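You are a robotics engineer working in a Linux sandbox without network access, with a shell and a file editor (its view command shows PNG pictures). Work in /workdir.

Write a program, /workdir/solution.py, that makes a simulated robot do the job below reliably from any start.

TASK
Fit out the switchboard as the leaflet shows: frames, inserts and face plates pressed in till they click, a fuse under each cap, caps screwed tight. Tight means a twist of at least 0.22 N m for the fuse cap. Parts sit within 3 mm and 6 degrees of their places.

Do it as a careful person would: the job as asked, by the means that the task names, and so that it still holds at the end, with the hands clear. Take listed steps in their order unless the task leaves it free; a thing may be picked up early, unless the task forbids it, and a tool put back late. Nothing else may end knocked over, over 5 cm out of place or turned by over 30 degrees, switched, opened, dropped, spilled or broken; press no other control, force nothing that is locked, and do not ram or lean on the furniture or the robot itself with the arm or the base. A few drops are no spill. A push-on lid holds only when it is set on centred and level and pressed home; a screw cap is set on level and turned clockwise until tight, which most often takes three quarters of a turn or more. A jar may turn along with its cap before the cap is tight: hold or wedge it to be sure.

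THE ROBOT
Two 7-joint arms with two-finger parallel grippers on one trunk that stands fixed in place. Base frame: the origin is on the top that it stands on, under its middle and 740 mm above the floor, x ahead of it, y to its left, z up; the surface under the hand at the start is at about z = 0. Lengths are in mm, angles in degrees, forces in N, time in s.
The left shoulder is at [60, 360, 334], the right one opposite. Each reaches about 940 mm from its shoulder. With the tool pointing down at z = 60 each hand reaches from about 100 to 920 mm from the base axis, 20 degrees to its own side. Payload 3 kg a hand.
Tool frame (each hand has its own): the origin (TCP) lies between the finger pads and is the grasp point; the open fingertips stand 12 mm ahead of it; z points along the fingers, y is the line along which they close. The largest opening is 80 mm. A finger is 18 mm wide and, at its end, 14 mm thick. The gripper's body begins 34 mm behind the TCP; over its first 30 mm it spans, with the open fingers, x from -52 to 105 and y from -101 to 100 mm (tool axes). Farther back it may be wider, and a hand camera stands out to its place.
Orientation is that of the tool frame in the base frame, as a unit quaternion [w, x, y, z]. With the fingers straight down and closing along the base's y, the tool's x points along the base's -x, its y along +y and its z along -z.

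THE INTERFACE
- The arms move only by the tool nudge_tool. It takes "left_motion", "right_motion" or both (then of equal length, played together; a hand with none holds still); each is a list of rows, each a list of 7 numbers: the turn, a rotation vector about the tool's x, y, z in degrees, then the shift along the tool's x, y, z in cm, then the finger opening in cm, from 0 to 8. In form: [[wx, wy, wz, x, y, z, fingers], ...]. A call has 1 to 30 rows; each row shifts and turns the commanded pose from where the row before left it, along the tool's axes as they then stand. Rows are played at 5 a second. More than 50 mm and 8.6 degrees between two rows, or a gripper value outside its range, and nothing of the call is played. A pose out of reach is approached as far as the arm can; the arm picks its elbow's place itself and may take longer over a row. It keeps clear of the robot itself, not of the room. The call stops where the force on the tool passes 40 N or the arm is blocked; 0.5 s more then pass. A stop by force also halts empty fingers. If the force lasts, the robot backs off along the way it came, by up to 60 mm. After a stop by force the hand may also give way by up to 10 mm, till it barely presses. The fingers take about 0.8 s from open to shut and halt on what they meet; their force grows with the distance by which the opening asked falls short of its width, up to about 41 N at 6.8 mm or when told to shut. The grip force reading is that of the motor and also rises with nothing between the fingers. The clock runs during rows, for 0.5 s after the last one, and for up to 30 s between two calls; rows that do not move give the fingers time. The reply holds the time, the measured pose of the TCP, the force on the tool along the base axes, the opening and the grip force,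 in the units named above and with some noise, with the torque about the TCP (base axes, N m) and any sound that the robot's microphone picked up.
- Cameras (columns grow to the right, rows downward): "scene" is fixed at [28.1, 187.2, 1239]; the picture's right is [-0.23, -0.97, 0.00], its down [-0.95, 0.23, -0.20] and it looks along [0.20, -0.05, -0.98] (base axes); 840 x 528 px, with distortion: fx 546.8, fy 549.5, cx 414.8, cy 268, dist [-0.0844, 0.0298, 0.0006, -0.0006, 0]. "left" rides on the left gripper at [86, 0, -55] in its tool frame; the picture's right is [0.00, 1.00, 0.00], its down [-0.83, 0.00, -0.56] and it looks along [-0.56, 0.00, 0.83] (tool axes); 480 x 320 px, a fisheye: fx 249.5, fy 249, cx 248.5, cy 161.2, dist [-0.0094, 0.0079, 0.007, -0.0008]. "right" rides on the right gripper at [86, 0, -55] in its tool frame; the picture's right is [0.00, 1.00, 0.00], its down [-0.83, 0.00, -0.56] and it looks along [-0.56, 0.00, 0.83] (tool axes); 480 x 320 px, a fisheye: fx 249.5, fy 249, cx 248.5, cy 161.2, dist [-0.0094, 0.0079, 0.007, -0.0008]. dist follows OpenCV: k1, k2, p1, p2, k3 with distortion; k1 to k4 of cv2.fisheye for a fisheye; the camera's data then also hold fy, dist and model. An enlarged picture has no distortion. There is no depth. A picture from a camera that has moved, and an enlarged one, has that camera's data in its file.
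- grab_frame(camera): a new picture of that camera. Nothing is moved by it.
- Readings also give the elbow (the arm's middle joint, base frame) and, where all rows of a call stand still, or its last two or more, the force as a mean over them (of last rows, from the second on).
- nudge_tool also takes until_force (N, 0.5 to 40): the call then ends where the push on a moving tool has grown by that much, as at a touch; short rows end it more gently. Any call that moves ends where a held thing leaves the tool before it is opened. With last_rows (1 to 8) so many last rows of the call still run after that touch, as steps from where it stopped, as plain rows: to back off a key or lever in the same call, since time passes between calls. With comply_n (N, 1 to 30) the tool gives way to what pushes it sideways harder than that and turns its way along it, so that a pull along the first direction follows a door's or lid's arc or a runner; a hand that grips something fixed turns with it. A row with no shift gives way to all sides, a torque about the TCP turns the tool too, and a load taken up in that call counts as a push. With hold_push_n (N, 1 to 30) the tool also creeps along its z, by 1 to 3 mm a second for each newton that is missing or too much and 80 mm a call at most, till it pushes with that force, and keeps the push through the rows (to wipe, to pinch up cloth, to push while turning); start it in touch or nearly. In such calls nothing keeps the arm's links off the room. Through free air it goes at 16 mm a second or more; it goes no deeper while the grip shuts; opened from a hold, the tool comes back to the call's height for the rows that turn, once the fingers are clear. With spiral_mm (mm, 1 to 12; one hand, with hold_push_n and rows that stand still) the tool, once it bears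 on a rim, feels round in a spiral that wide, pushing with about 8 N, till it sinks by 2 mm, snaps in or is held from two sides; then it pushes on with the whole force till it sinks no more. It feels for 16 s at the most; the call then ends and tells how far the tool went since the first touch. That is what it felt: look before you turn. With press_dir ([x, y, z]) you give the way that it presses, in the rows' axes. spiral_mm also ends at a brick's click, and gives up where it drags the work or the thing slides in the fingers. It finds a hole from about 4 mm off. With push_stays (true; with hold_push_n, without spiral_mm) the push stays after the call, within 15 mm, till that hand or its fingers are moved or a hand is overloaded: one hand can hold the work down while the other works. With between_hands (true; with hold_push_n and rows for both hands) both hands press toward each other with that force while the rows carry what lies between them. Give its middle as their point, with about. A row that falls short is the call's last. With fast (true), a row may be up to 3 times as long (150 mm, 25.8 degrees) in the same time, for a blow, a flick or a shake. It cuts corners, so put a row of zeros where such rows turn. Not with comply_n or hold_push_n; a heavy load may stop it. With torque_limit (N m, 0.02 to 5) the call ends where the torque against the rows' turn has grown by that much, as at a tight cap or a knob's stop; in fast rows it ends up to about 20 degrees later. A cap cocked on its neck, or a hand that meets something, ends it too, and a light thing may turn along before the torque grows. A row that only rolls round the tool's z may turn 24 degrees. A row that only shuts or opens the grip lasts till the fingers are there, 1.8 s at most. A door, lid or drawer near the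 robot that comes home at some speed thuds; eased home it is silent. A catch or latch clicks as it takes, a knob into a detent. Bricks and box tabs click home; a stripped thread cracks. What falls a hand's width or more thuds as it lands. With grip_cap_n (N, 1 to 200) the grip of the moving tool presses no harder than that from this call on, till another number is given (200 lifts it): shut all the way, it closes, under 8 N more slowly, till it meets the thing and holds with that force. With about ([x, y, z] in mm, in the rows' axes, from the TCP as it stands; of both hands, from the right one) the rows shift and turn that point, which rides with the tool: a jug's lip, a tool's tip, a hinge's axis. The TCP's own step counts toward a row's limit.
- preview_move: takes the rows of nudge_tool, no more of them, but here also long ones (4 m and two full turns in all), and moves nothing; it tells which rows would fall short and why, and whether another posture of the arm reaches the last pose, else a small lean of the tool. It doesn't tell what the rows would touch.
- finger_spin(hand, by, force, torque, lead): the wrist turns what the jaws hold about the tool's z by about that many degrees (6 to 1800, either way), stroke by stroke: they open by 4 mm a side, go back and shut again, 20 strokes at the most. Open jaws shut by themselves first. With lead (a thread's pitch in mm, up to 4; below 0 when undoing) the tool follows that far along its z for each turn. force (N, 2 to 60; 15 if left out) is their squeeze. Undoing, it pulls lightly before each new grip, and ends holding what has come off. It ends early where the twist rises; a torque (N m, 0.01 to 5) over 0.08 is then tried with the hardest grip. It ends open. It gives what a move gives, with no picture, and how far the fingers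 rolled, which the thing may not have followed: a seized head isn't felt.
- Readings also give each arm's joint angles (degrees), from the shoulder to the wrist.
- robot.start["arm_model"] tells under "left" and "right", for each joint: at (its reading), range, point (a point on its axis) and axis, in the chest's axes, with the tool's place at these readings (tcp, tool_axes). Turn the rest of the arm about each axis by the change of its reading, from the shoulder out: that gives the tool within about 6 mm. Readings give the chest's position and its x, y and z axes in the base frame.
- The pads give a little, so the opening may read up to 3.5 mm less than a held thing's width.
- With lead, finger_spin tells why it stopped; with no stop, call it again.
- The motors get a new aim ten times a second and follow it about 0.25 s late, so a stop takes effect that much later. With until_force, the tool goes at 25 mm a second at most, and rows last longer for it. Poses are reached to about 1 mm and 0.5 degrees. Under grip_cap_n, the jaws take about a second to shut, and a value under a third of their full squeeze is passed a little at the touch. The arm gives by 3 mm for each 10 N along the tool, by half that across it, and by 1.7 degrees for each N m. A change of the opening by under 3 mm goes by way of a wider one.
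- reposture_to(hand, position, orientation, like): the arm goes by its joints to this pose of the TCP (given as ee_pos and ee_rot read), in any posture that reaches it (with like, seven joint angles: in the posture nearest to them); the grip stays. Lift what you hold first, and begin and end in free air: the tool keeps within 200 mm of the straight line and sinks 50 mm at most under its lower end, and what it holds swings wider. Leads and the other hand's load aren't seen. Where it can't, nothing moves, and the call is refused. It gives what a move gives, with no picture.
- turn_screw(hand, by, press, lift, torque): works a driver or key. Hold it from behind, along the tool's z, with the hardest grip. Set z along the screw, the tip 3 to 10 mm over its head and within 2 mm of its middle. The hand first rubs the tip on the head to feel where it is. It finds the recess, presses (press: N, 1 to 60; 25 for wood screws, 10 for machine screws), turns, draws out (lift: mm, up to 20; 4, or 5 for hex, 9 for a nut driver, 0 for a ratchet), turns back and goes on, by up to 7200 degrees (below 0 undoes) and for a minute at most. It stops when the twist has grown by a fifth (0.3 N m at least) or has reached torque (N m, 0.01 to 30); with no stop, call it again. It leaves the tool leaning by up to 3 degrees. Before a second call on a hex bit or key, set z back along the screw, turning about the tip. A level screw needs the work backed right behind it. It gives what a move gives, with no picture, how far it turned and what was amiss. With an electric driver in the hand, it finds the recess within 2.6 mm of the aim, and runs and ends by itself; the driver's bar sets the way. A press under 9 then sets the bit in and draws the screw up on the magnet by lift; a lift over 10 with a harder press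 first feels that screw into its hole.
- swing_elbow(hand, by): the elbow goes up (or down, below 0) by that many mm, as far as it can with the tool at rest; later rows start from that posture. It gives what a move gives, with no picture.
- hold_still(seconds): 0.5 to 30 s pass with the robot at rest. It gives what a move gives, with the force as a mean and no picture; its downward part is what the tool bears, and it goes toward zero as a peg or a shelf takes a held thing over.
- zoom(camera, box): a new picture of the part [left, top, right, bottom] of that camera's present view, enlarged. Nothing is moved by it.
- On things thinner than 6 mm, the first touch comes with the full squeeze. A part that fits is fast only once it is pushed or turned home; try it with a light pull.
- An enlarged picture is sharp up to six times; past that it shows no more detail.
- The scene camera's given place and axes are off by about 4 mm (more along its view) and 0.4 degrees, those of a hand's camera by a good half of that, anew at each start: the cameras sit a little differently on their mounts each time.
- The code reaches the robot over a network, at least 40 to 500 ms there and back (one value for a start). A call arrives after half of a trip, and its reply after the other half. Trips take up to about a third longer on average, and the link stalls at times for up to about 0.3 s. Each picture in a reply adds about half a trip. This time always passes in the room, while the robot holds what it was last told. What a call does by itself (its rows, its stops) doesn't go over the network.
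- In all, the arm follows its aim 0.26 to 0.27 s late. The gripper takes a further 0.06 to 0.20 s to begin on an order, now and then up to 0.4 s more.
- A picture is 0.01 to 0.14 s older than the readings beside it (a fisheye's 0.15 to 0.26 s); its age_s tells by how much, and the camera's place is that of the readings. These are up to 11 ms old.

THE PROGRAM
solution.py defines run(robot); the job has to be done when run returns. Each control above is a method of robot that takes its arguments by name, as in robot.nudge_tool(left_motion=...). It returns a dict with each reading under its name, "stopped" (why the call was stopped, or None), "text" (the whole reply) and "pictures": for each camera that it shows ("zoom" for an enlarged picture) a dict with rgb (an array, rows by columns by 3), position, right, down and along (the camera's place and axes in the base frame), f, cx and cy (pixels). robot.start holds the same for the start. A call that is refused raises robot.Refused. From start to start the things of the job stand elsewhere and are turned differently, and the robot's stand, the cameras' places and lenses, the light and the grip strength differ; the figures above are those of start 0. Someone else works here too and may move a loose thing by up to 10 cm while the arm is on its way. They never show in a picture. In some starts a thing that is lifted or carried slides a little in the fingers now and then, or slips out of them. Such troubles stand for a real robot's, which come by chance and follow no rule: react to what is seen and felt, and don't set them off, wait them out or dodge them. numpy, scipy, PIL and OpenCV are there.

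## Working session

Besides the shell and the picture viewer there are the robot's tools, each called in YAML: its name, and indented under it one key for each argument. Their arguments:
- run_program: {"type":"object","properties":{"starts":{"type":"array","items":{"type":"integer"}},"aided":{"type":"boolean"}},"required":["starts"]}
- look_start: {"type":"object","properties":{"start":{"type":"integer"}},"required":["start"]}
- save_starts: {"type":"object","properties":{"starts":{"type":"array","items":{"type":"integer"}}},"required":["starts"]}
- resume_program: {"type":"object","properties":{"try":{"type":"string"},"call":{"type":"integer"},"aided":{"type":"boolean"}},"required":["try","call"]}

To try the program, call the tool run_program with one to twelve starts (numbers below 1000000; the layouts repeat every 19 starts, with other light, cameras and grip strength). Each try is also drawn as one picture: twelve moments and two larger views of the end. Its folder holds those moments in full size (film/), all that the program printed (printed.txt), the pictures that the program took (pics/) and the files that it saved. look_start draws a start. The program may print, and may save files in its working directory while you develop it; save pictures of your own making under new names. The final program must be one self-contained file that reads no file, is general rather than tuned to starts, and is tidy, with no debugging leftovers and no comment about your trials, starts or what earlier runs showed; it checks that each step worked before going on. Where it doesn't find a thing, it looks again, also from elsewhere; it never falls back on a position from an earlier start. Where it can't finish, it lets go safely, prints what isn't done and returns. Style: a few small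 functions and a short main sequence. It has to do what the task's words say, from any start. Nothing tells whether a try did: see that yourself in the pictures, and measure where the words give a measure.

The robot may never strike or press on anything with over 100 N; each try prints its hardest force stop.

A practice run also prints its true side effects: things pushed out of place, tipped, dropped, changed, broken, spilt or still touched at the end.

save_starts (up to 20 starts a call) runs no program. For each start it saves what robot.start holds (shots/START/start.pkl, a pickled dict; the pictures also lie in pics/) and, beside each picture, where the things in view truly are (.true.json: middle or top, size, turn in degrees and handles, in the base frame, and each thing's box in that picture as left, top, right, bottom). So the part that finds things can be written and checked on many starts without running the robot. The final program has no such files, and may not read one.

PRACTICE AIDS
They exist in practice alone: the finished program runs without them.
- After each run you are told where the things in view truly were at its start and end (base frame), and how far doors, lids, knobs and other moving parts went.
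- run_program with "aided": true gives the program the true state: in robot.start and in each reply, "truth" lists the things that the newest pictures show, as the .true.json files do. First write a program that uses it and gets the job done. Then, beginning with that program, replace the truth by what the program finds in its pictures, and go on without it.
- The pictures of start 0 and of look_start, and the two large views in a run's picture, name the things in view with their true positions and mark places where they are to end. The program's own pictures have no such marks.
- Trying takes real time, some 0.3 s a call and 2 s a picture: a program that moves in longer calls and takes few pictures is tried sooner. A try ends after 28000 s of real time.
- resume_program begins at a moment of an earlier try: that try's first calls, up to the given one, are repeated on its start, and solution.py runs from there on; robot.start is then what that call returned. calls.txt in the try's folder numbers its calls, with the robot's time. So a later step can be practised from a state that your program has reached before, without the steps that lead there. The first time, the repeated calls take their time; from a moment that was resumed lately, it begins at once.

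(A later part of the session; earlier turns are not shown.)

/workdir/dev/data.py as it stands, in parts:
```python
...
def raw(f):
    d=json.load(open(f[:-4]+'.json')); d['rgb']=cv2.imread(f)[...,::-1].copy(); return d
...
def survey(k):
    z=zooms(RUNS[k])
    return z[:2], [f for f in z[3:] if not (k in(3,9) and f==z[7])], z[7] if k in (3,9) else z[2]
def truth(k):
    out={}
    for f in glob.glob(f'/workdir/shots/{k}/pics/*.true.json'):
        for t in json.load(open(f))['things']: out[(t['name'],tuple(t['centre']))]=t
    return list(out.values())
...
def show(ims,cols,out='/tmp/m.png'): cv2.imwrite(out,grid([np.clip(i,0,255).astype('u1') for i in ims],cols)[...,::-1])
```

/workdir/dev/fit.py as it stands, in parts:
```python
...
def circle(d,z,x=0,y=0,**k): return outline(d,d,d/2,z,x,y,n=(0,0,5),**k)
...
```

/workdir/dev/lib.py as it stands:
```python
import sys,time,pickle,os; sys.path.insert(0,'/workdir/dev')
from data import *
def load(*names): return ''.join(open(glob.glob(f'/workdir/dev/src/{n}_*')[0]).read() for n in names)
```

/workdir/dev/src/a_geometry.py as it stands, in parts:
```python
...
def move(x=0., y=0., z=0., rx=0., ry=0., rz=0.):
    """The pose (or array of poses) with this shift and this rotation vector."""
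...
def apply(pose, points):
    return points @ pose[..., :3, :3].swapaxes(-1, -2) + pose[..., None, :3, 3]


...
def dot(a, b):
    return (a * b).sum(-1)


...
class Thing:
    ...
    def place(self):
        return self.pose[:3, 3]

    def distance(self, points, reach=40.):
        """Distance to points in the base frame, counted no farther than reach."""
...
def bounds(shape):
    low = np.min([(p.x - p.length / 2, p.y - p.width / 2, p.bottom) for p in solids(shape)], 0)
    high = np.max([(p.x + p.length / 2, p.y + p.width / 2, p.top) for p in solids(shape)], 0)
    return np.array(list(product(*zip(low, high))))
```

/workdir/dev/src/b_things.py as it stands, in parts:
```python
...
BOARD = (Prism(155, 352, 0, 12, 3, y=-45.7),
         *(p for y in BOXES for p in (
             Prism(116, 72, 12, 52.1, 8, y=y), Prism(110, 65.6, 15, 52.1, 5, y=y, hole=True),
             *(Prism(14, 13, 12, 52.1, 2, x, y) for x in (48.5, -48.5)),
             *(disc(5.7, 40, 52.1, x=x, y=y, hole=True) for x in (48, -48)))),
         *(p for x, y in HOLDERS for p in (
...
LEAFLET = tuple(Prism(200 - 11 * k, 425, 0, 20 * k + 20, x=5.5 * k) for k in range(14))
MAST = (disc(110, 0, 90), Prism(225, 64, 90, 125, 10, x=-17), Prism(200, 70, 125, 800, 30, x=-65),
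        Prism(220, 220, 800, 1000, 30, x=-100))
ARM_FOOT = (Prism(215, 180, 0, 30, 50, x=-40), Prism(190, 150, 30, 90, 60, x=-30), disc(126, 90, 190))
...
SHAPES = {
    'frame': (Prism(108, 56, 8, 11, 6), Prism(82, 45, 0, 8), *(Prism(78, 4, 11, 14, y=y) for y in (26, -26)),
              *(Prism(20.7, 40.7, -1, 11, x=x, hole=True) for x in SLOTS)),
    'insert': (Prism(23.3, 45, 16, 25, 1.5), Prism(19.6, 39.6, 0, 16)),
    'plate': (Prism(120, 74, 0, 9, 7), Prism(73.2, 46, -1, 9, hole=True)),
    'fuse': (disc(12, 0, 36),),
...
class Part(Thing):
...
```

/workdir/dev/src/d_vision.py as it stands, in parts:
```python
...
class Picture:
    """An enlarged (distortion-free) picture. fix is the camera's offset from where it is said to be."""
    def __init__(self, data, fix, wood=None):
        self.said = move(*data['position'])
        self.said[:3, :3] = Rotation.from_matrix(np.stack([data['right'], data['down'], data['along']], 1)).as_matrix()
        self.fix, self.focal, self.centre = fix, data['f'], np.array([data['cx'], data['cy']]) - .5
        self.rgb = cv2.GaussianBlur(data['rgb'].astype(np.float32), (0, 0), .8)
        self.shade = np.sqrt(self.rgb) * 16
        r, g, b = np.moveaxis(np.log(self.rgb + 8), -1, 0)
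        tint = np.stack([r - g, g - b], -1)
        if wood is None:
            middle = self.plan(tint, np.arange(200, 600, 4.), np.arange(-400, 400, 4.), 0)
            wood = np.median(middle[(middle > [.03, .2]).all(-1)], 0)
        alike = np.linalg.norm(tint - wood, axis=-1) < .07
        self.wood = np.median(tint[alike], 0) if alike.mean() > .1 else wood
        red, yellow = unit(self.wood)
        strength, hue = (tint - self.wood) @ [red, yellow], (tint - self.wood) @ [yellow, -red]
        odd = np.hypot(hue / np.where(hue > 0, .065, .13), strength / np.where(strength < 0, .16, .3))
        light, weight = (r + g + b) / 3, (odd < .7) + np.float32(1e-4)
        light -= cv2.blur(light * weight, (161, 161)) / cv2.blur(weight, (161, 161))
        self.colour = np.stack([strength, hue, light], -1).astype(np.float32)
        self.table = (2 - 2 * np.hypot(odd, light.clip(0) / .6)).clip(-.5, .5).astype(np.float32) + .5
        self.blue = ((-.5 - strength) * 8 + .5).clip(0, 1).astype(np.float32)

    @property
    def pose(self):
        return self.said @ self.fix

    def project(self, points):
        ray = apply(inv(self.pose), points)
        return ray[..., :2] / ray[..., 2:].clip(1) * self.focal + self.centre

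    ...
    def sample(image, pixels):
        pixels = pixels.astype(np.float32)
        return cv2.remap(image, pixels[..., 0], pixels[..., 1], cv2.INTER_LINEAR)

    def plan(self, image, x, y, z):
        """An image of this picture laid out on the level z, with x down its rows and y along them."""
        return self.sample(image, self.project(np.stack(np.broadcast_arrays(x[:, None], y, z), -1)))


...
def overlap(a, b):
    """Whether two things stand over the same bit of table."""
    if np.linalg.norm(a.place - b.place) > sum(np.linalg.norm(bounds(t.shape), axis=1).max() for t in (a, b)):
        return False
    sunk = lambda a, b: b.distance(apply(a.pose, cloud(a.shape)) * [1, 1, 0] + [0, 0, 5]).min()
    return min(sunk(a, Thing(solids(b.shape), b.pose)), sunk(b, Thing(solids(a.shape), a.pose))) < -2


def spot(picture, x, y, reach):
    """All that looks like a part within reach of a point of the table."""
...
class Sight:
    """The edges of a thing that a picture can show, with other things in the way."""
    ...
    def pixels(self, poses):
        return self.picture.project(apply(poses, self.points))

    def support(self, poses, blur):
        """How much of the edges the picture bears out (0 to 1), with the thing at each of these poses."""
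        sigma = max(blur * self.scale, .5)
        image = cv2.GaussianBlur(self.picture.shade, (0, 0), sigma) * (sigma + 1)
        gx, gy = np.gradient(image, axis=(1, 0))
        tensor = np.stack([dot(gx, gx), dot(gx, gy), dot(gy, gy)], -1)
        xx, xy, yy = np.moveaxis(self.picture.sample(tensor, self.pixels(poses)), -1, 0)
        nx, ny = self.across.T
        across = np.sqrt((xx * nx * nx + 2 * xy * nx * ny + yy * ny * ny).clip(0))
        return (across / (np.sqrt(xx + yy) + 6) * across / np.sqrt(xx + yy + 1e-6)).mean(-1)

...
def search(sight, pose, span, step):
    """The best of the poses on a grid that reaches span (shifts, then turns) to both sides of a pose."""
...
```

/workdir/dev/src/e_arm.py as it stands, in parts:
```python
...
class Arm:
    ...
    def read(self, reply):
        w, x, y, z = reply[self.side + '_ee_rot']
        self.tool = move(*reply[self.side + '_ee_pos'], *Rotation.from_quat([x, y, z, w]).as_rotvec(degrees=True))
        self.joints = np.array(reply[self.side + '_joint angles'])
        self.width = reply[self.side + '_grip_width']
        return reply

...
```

View /tmp/m.png

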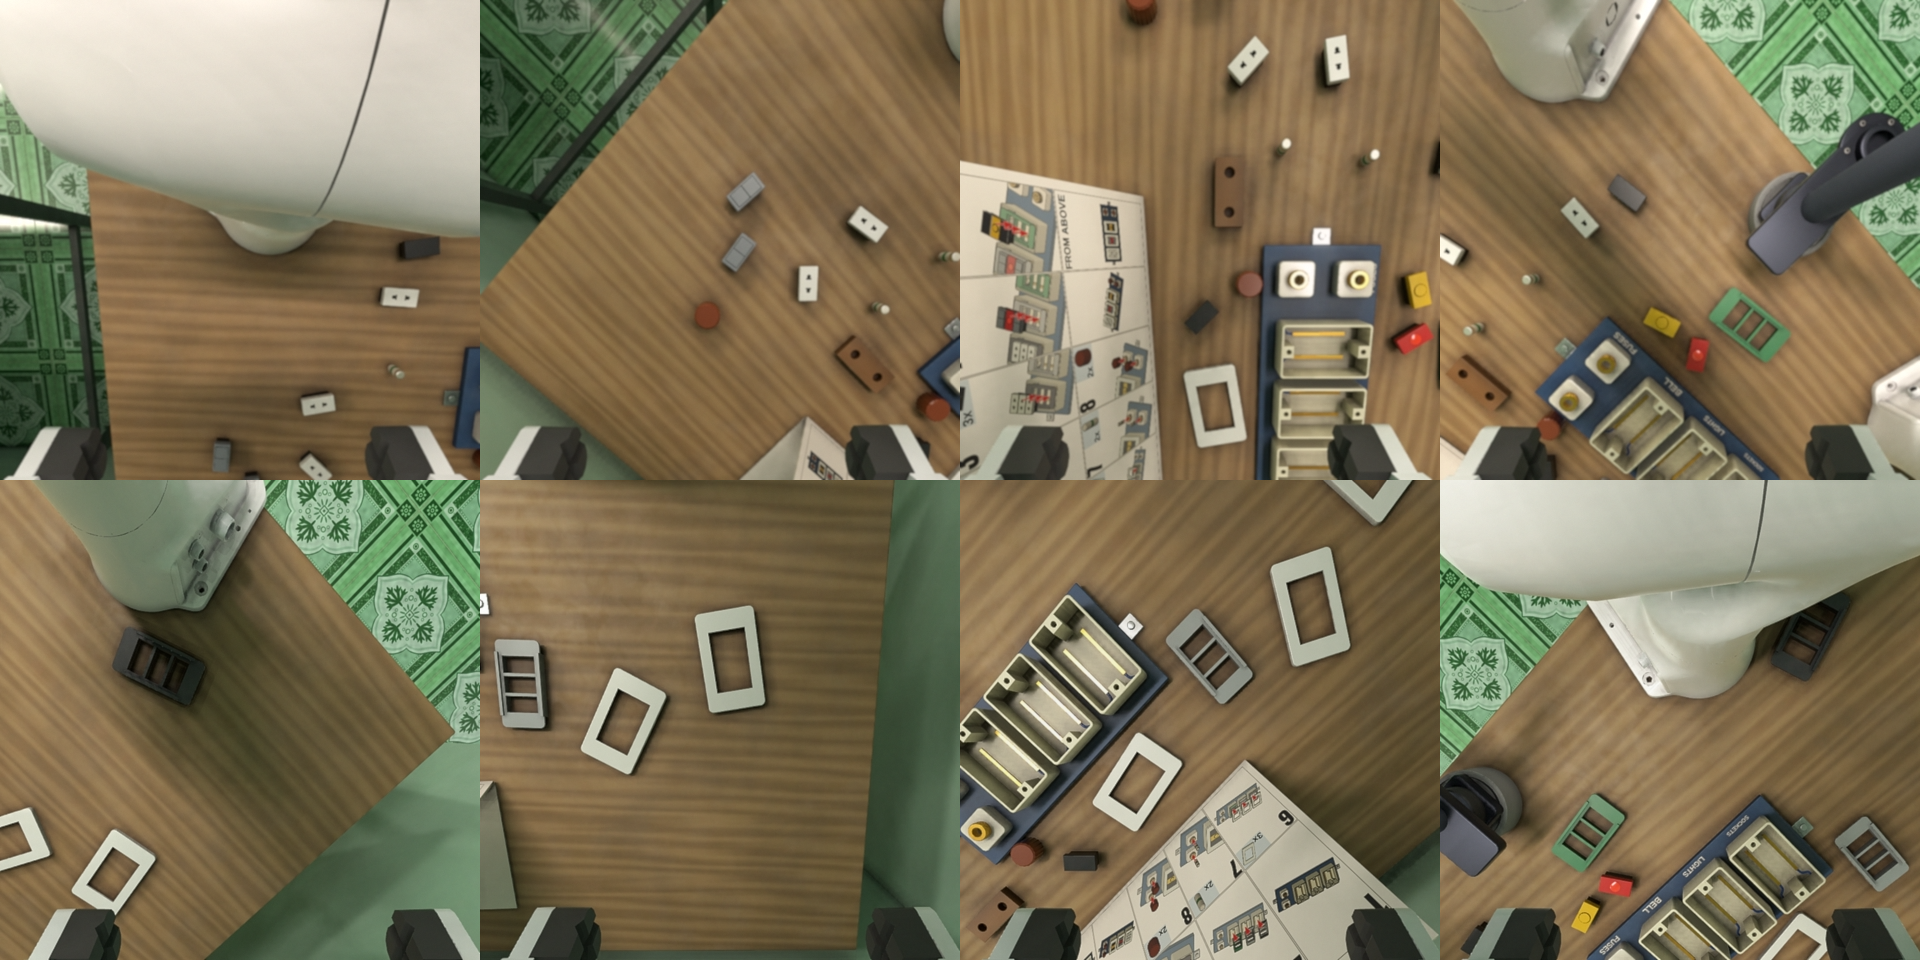

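```bash
cd /workdir; cat > /tmp/v.py <<'E'
from lib import *
exec(load(*'abd'))
ims=[]
for k,i,(x,y) in ((2,4,(152,462)),(3,4,(-17,507)),(14,4,(119,678)),(18,4,(93,567)),(2,3,(214,50)),(5,2,(402,-27)),(1,7,(253,117))):
    ov,tiles,leaf=survey(k); ov=[Picture(raw(f),move()) for f in ov]
    p=Picture(raw(tiles[i]),move(),ov[int(i<4)].wood)
    t=np.arange(-120,120.)
    c=p.plan(p.colour,x+t,y+t,8)
    ims+=[p.plan(p.rgb,x+t,y+t,8),p.plan(p.table,x+t,y+t,8)*255,c[...,0]*200+128,c[...,1]*400+128,c[...,2]*80+128]
show(ims,5)
E
dev/py /tmp/v.py
```

```text
(no output)
```

View /tmp/m.png

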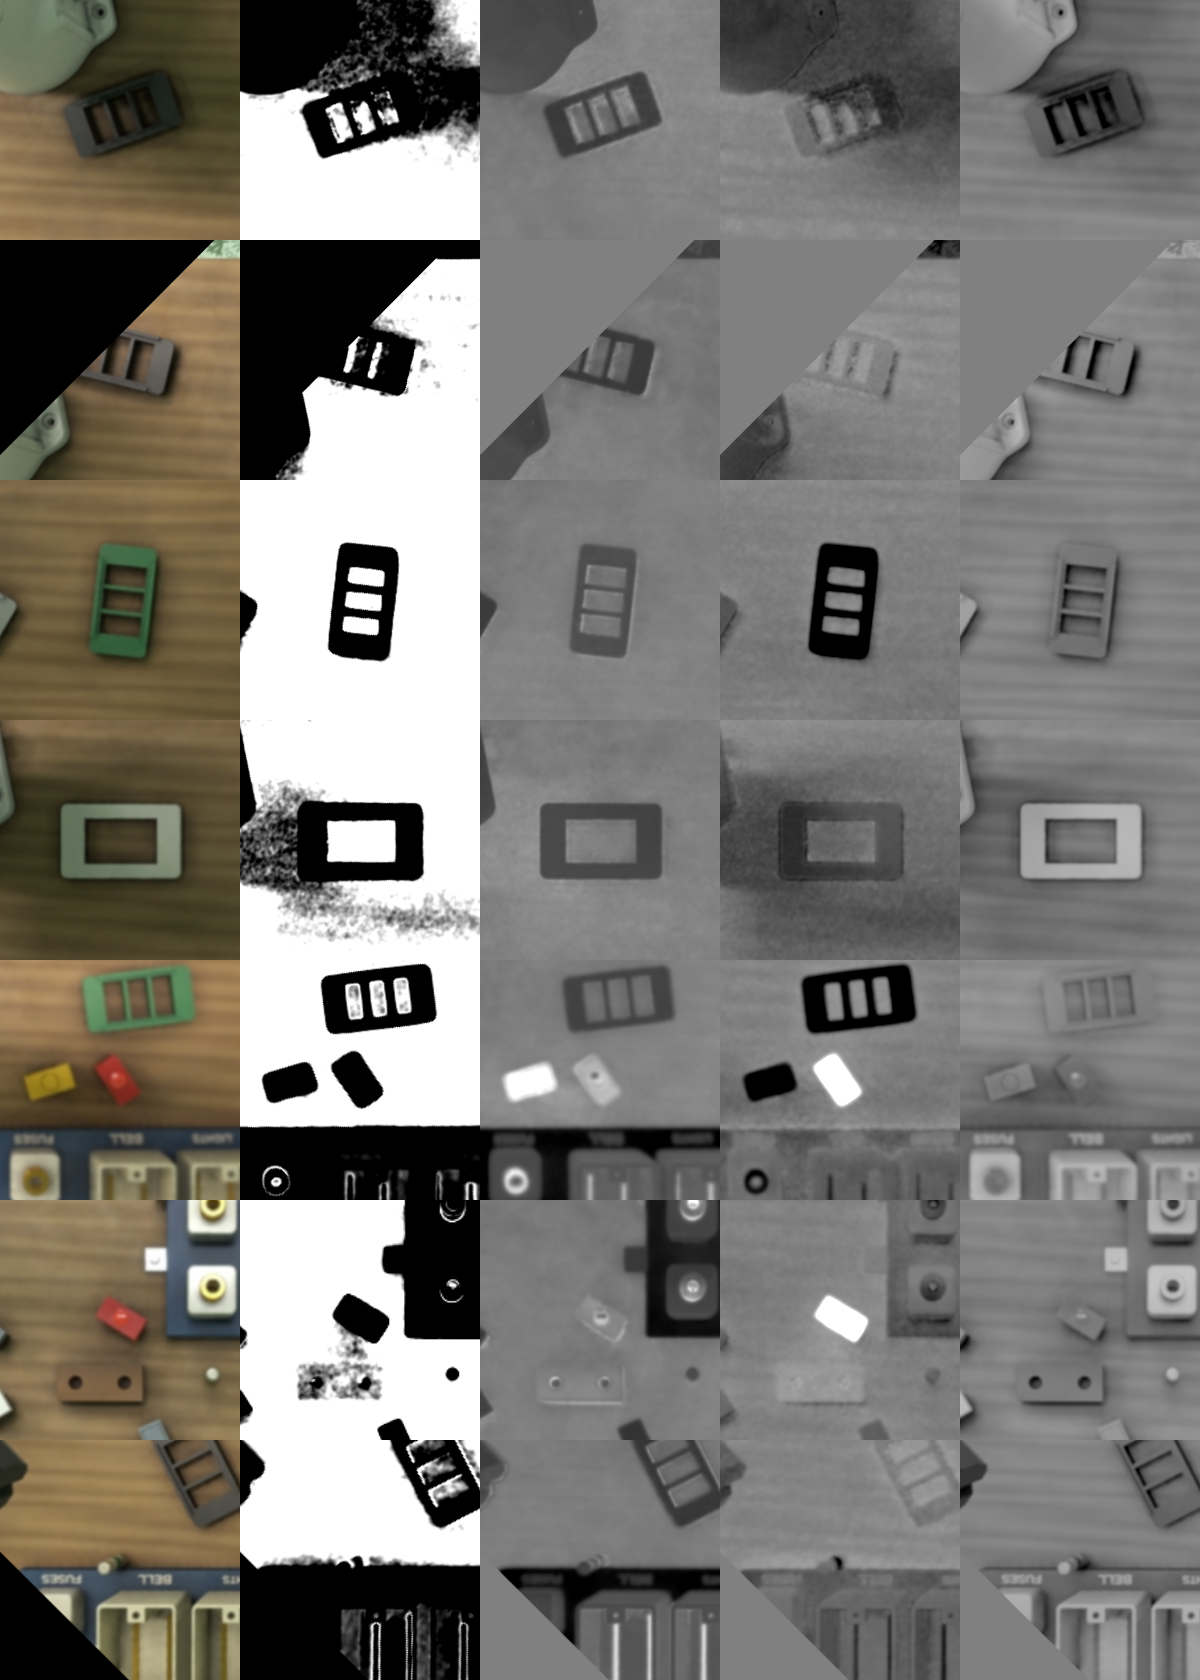

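```bash
cd /workdir; python - <<'E'
import re
p='dev/src/d_vision.py'; s=open(p).read()
s=s.replace("np.where(hue > 0, .065, .13)","np.where(hue > 0, .065, .22)")
s=s.replace("""        self.blue = ((-.5 - strength) * 8 + .5).clip(0, 1).astype(np.float32)
""","""        self.blue = ((-.5 - strength) * 8 + .5).clip(0, 1).astype(np.float32)
        self.slopes = lru_cache(None)(self.slopes)

    def slopes(self, sigma):
        \"\"\"The products of the picture's slopes (xx, xy, yy) at this blur.\"\"\"
        gx, gy = np.gradient(cv2.GaussianBlur(self.shade, (0, 0), sigma) * (sigma + 1), axis=(1, 0))
        return np.stack([dot(gx, gx), dot(gx, gy), dot(gy, gy)], -1)
""")
s=s.replace("""        sigma = max(blur * self.scale, .5)
        image = cv2.GaussianBlur(self.picture.shade, (0, 0), sigma) * (sigma + 1)
        gx, gy = np.gradient(image, axis=(1, 0))
        tensor = np.stack([dot(gx, gx), dot(gx, gy), dot(gy, gy)], -1)
        xx, xy, yy = np.moveaxis(self.picture.sample(tensor, self.pixels(poses)), -1, 0)
""","""        slopes = self.picture.slopes(max(round(blur * self.scale * 2) / 2, .5))
        xx, xy, yy = np.moveaxis(self.picture.sample(slopes, self.pixels(poses)), -1, 0)
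""")
open(p,'w').write(s)
E
cat > /tmp/t.py <<'E'
from lib import *
from multiprocessing import Pool
exec(load(*'abd'))
F=pickle.load(open('/tmp/found.pkl','rb'))
def one(k):
    ov,tiles,leaf=survey(k); ov=[Picture(raw(f),move()) for f in ov]
    pics=[Picture(raw(f),move(),ov[int(i<4)].wood) for i,f in enumerate(tiles)]
    ext,B,L,_=F[k]; board=Thing(BOARD,B)
    fixed=[board,Thing(LEAFLET,L),Thing(MAST),*(Thing(ARM_FOOT,move(60,y)) for y in (360,-360))]
    c=[]
    for i,p in enumerate(pics):
        for q in spot(p,*p.pose[:2,3],270):
            q.pic=i
            if -60<q.place[0]<ext[0] and ext[1]<q.place[1]<ext[2] and min(f.distance(q.place*[1,1,0]+[0,0,2.]) for f in fixed)>2:
                s=Sight(p,q); q.sup=0
                if len(s.points)>5:
                    lie=abs(q.pose[2,2])<.5
                    q.pose=search(s,q.pose,(0,3,3,9,0,0) if lie else (3,3,0,0,0,0 if q.kind in('cap','fuse') else 9),1.); q.sup=s.support(q.pose[None],.5)[0]
                    top=bounds(q.shape)[:,2].max()
                    pts={'frame':[(x,y,11) for x in(46,-46) for y in (-15,0,15)],'plate':[(x,y,9) for x in(48,-48) for y in (-15,0,15)],'insert':[(x,y,25) for x in(6,-6) for y in (-17,-12,12,17)]}.get(q.kind,[(x,y,top) for x in(2,-2) for y in (2,-2)])
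                    q.colour=np.median(p.sample(p.colour,p.project(apply(q.pose,np.array(pts,float)))[None])[0],0)
                    c.append(dict(kind=q.kind,pose=q.pose,score=q.score,sup=q.sup,pic=i,colour=q.colour))
    return c
print(os.cpu_count())
with Pool(4) as P: out=P.map(one,range(19))
pickle.dump(out,open('/tmp/cands.pkl','wb'))
print([len(c) for c in out])
E
time dev/py /tmp/t.py; python -c "
import sys; sys.path.insert(0,'dev')
from data import *
for t in truth(1): print(t)
" | grep -i fuse
```

```text
2
[235, 283, 229, 258, 248, 246, 267, 270, 240, 258, 286, 264, 247, 276, 235, 277, 313, 295, 261]
{'name': 'cartridge fuse', 'centre': [370.0, 10.0, 6.0], 'size': [12.0, 12.0, 36.0], 'yaw': 90.0, 'tilt': 90, 'foot_top_z': [-2.0, 14.0], 'box': [-5, 79, 0, 90]}
{'name': 'cartridge fuse', 'centre': [254.0, 118.0, 18.0], 'size': [12.0, 12.0, 36.0], 'yaw': 147.0, 'tilt': 0, 'foot_top_z': [0.0, 36.0], 'box': [1, -3, 31, 25]}
{'name': 'fuse cap', 'centre': [228.0, -65.0, 15.0], 'size': [34.0, 34.0, 30.0], 'yaw': 83.0, 'tilt': 0, 'foot_top_z': [0.0, 30.0]}
real	3m5.397s
user	4m0.481s
sys	1m33.579s
```

```bash
cd /workdir; cat > /tmp/e.py <<'E'
from lib import *
exec(load(*'abd'))
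C=pickle.load(open('/tmp/cands.pkl','rb')); out=[]
for k in range(19):
    c=[Part(SHAPES[d['kind']],d['pose'],kind=d['kind'],score=d['score']*d['sup'],colour=d['colour']) for d in C[k]]
    for q,d in zip(c,C[k]): q.d=d
    c=[q for q in c if q.score>.25]
    bonus=dict(frame=.25,plate=.25,insert=.08,stand=.08,cap=.08,fuse=0)
    c.sort(key=lambda q:-q.score-bonus[q.kind]); keep=[]
    for q in c:
        o=next((o for o in keep if overlap(o,q)),None)
        if o is None: keep.append(q); q.views=[q]
        elif o.kind==q.kind and np.linalg.norm(o.place-q.place)<8: o.views.append(q)
    tr=truth(k); line=''
    for n in SHAPES:
        line+=' '+n+':'
        for o in keep:
            if o.kind!=n: continue
            cen=apply(o.pose,np.array([[0,0,10.]]))[0]
            m=[x for x in tr if np.hypot(*(cen[:2]-x['centre'][:2]))<14]; o.true=m[0]['name'] if m else None
            for x in m: x['hit']=o
            line+=' %s%d'%('*' if m else '',o.score*100)+('L' if abs(o.pose[2,2])<.5 else '')+('!' if m and n not in o.true and not(n=='insert' and o.true in('pilot lamp','bell push')) else '')
    print(k,line,'MISS',[(x['name'],x['centre']) for x in tr if 'hit' not in x],flush=True)
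    out.append([dict(kind=o.kind,pose=o.pose,score=o.score,true=o.true,views=[q.d for q in o.views]) for o in keep])
pickle.dump(out,open('/tmp/kept.pkl','wb'))
E
time dev/py /tmp/e.py
```

```text
0  frame: 64 *63 *62 insert: *85 *81 *80 *79 *70 *67 *62 *62 *56 plate: *80 *73 *69 fuse: *53 *47 28L 26L cap: 63 54 stand: 57 MISS []
1  frame: *72 *66 *61 insert: *82 *78 *77 75 *71 *71 *68 66 *52 plate: *86 *86 *82 fuse: *65 *47L *36L 34L 32L 26L cap: 66 *63 stand: 65 MISS []
2  frame: *67 *61 56 insert: *80 *79 *77 *70 *65 *65 *63 *62 *47 plate: *80 *79 *79 fuse: *49 *43 25L cap: 54 50 stand: 44 MISS []
3  frame: *62 *61 insert: *85 *81 *80 *78 *71 *70 *63 *59 40 *38 28 plate: *83 *81 72 fuse: *70 *50 *35L! 31L 25L cap: 65 59 stand: 53 MISS []
4  frame: *65 *63 *59 insert: *88 *84 *82 *76 *73 *72 *69 *63 *48 plate: *84 78 *77 fuse: *62 *50 28L cap: 68 66 stand: MISS []
5  frame: *68 *65 *61 insert: *84 *84 *82 *77 *74 *68 *66 *65 *49 plate: *81 80 *76 fuse: *73 *61 29L cap: 67 66 stand: 45 MISS []
6  frame: *66 *60 *57 insert: *80 *79 *79 *74 *72 *72 *66 *65 *42 plate: *72 67 *66 fuse: *86 *54 30L 25L cap: 69 55 stand: 51 MISS []
7  frame: *71 *64 *63 insert: *81 *77 *77 *72 *70 *67 *66 *61 *49 plate: *82 79 *77 fuse: *62 *54 33L 31 29 28L cap: 65 60 stand: 50 MISS []
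8  frame: *71 *59 *56 insert: *80 *79 *77 *75 *74 *74 *62 *61 *52 plate: *82 79 *76 fuse: *64 *58 28L 27 25L cap: 61 58 stand: 44 MISS []
9  frame: *63 *62 *59 insert: *81 *80 *80 *72 *69 *66 *64 *63 *47 plate: *79 78 *70 fuse: *63 *51 27L 25L cap: 65 64 stand: 48 MISS []
10  frame: *64 *59 *53 insert: *84 *84 *78 *77 *73 *72 *72 *67 *43 plate: *83 *78 72 fuse: *69 *59 45 25L cap: 62 62 stand: MISS []
11  frame: *71 *62 *53 insert: *79 *77 *71 *71 *69 *67 *62 *45 plate: *87 *77 73 fuse: *80 *55 *34L! *31L! 25L cap: 70 60 stand: 54 MISS []
12  frame: 70 *58 *57 insert: *79 *75 *74 *72 *71 *69 *66 *56 *46 plate: *86 *83 *69 fuse: *55 *54 29L 27L 25L cap: 62 54 stand: 54 MISS []
13  frame: *64 *64 *62 insert: *83 *79 *77 *77 *76 *70 *62 *61 *52 plate: *76 *71 71 fuse: *62 *50 28L 27L 26L 25L cap: 67 61 stand: 35 MISS []
14  frame: *73 *60 *57 insert: *87 *78 *76 *76 *74 *72 *63 *63 *48 plate: *75 75 *69 fuse: *85 *51 25L 25L cap: 67 60 stand: 49 MISS []
15  frame: *69 *60 *57 insert: *80 *77 *76 *72 *71 *71 *67 *60 *48 plate: *74 73 *69 fuse: *59 *47 *46 cap: 62 57 stand: 54 MISS []
16  frame: *71 *61 *56 insert: *84 *79 *77 *76 *71 *70 *65 *63 *53 plate: *79 77 *74 fuse: *58 *50 26L cap: 69 66 stand: 48 MISS []
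17  frame: *70 *68 *62 insert: *87 *80 *77 *75 *72 *70 *69 *64 *53 27 plate: *85 *78 *76 fuse: 81 *47 cap: 61 61 stand: MISS []
18  frame: *69 *64 *58 insert: *81 *80 *78 *76 *75 *75 *68 *63 *56 plate: 86 *78 *75 fuse: *65 *64 31L *29L! 29L 27L cap: 64 64 stand: 56 MISS []
real	0m4.850s
user	0m2.775s
sys	0m0.304s
```

```bash
cd /workdir; cat > /tmp/v.py <<'E'
from lib import *
exec(load(*'abd'))
K=pickle.load(open('/tmp/kept.pkl','rb'))
ims=[]
def draw(k,o):
    v=o['views'][0]; ov,tiles,leaf=survey(k); ov=[Picture(raw(f),move()) for f in ov]
    p=Picture(raw(tiles[v['pic']]),move(),ov[int(v['pic']<4)].wood)
    q=Thing(SHAPES[o['kind']],o['pose']); s=Sight(p,q); px=s.pixels(q.pose); c=px.mean(0)
    M=np.array([[4,0,120-4*c[0]],[0,4,120-4*c[1]]])
    a=cv2.warpAffine(p.rgb,M,(240,240)); b=cv2.warpAffine(np.dstack([p.table*255]*3),M,(240,240))
    for u in px: cv2.circle(a,tuple((M@[*u,1]).astype(int).tolist()),1,(0,255,255),-1)
    cv2.putText(a,f"{k} {o['kind']} {o['score']:.2f}",(2,14),0,.5,(255,255,255),1)
    ims.extend([a,b])
for k,test in ((11,lambda o:o['kind']=='fuse' and .3<o['score']<.4),(10,lambda o:o['kind']=='fuse' and .4<o['score']<.5),(15,lambda o:o['kind']=='fuse' and o['score']<.5),(3,lambda o:.3<o['score']<.45),(1,lambda o:o['kind']=='fuse' and .3<o['score']<.5),(6,lambda o:.4<o['score']<.45),(7,lambda o:.3<o['score']<.35)):
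    for o in K[k]:
        if test(o): draw(k,o)
show(ims,8)
names={}
for k in range(19):
    for o in K[k]:
        if o['score']>.38: names.setdefault(o['true'] or '?'+o['kind'],[]).append((k,np.array([v['colour'] for v in o['views']])))
for n,v in sorted(names.items()):
    al=np.vstack([c for k,c in v]); dark=np.array([c[c[:,2].argmin()] for k,c in v])
    print(n,len(v),'all',al.min(0),al.max(0),'darkest',dark.min(0),np.median(dark,0),dark.max(0))
E
dev/py /tmp/v.py
```

```text
?cap 37 all [-0.23  0.   -0.53] [0.29 0.35 0.26] darkest [-0.16  0.19 -0.53] [ 0.19  0.3  -0.32] [0.29 0.34 0.13]
?frame 3 all [-0.34 -0.15 -0.44] [-0.32 -0.12  0.34] darkest [-0.34 -0.15 -0.44] [-0.34 -0.12  0.34] [-0.32 -0.12  0.34]
?fuse 2 all [-0.27 -0.05 -1.32] [0.   0.08 0.59] darkest [-0.27 -0.05 -1.32] [-0.13  0.02 -0.36] [0.   0.08 0.59]
?insert 3 all [-0.35 -0.09 -0.49] [-0.32  0.01  0.67] darkest [-0.35 -0.09 -0.49] [-0.33 -0.06 -0.04] [-0.32  0.01  0.62]
?plate 14 all [-0.33 -0.16  0.13] [-0.28 -0.03  0.78] darkest [-0.33 -0.16  0.13] [-0.32 -0.08  0.7 ] [-0.28 -0.03  0.78]
?stand 15 all [-0.04  0.06 -0.15] [ 0.11  0.08 -0.02] darkest [-0.01  0.06 -0.15] [ 0.1   0.07 -0.12] [ 0.11  0.08 -0.03]
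bell push 18 all [ 0.24 -0.63 -0.03] [ 1.08 -0.12  0.41] darkest [ 0.63 -0.63 -0.03] [ 0.84 -0.42  0.07] [ 1.08 -0.32  0.23]
black mounting frame 17 all [-0.36 -0.15 -0.51] [-0.17  0.03  0.1 ] darkest [-0.36 -0.15 -0.51] [-0.35 -0.1  -0.42] [-0.32 -0.03 -0.34]
blank insert 37 all [-0.37 -0.18 -0.86] [-0.31  0.04  0.31] darkest [-0.37 -0.17 -0.86] [-0.34 -0.1  -0.7 ] [-0.32 -0.01  0.18]
cartridge fuse 38 all [-0.38 -0.21  0.  ] [0.   0.01 0.91] darkest [-0.38 -0.21  0.  ] [-0.27 -0.07  0.48] [0.   0.01 0.76]
face plate 43 all [-0.35 -0.11  0.66] [-0.3  -0.02  0.8 ] darkest [-0.35 -0.11  0.66] [-0.32 -0.07  0.72] [-0.3  -0.02  0.77]
fuse cap 1 all [ 0.18  0.29 -0.41] [ 0.21  0.33 -0.41] darkest [ 0.21  0.33 -0.41] [ 0.21  0.33 -0.41] [ 0.21  0.33 -0.41]
green mounting frame 19 all [-0.36 -0.75 -0.16] [-0.12 -0.33  0.23] darkest [-0.36 -0.75 -0.16] [-0.25 -0.66 -0.1 ] [-0.22 -0.41  0.15]
grey mounting frame 17 all [-0.37 -0.14  0.33] [-0.33 -0.03  0.5 ] darkest [-0.36 -0.14  0.33] [-0.34 -0.11  0.37] [-0.33 -0.03  0.44]
pilot lamp 19 all [-0.14  0.4  -0.36] [0.41 0.99 0.33] darkest [ 0.01  0.78 -0.36] [ 0.23  0.94 -0.23] [ 0.41  0.99 -0.11]
socket insert 56 all [-0.4  -0.11  0.4 ] [-0.16 -0.    0.87] darkest [-0.4 -0.1  0.4] [-0.33 -0.05  0.68] [-0.16 -0.    0.75]
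switch insert 38 all [-0.41 -0.13  0.05] [-0.19  0.01  0.47] darkest [-0.4  -0.13  0.05] [-0.39 -0.07  0.17] [-0.19  0.    0.47]
```

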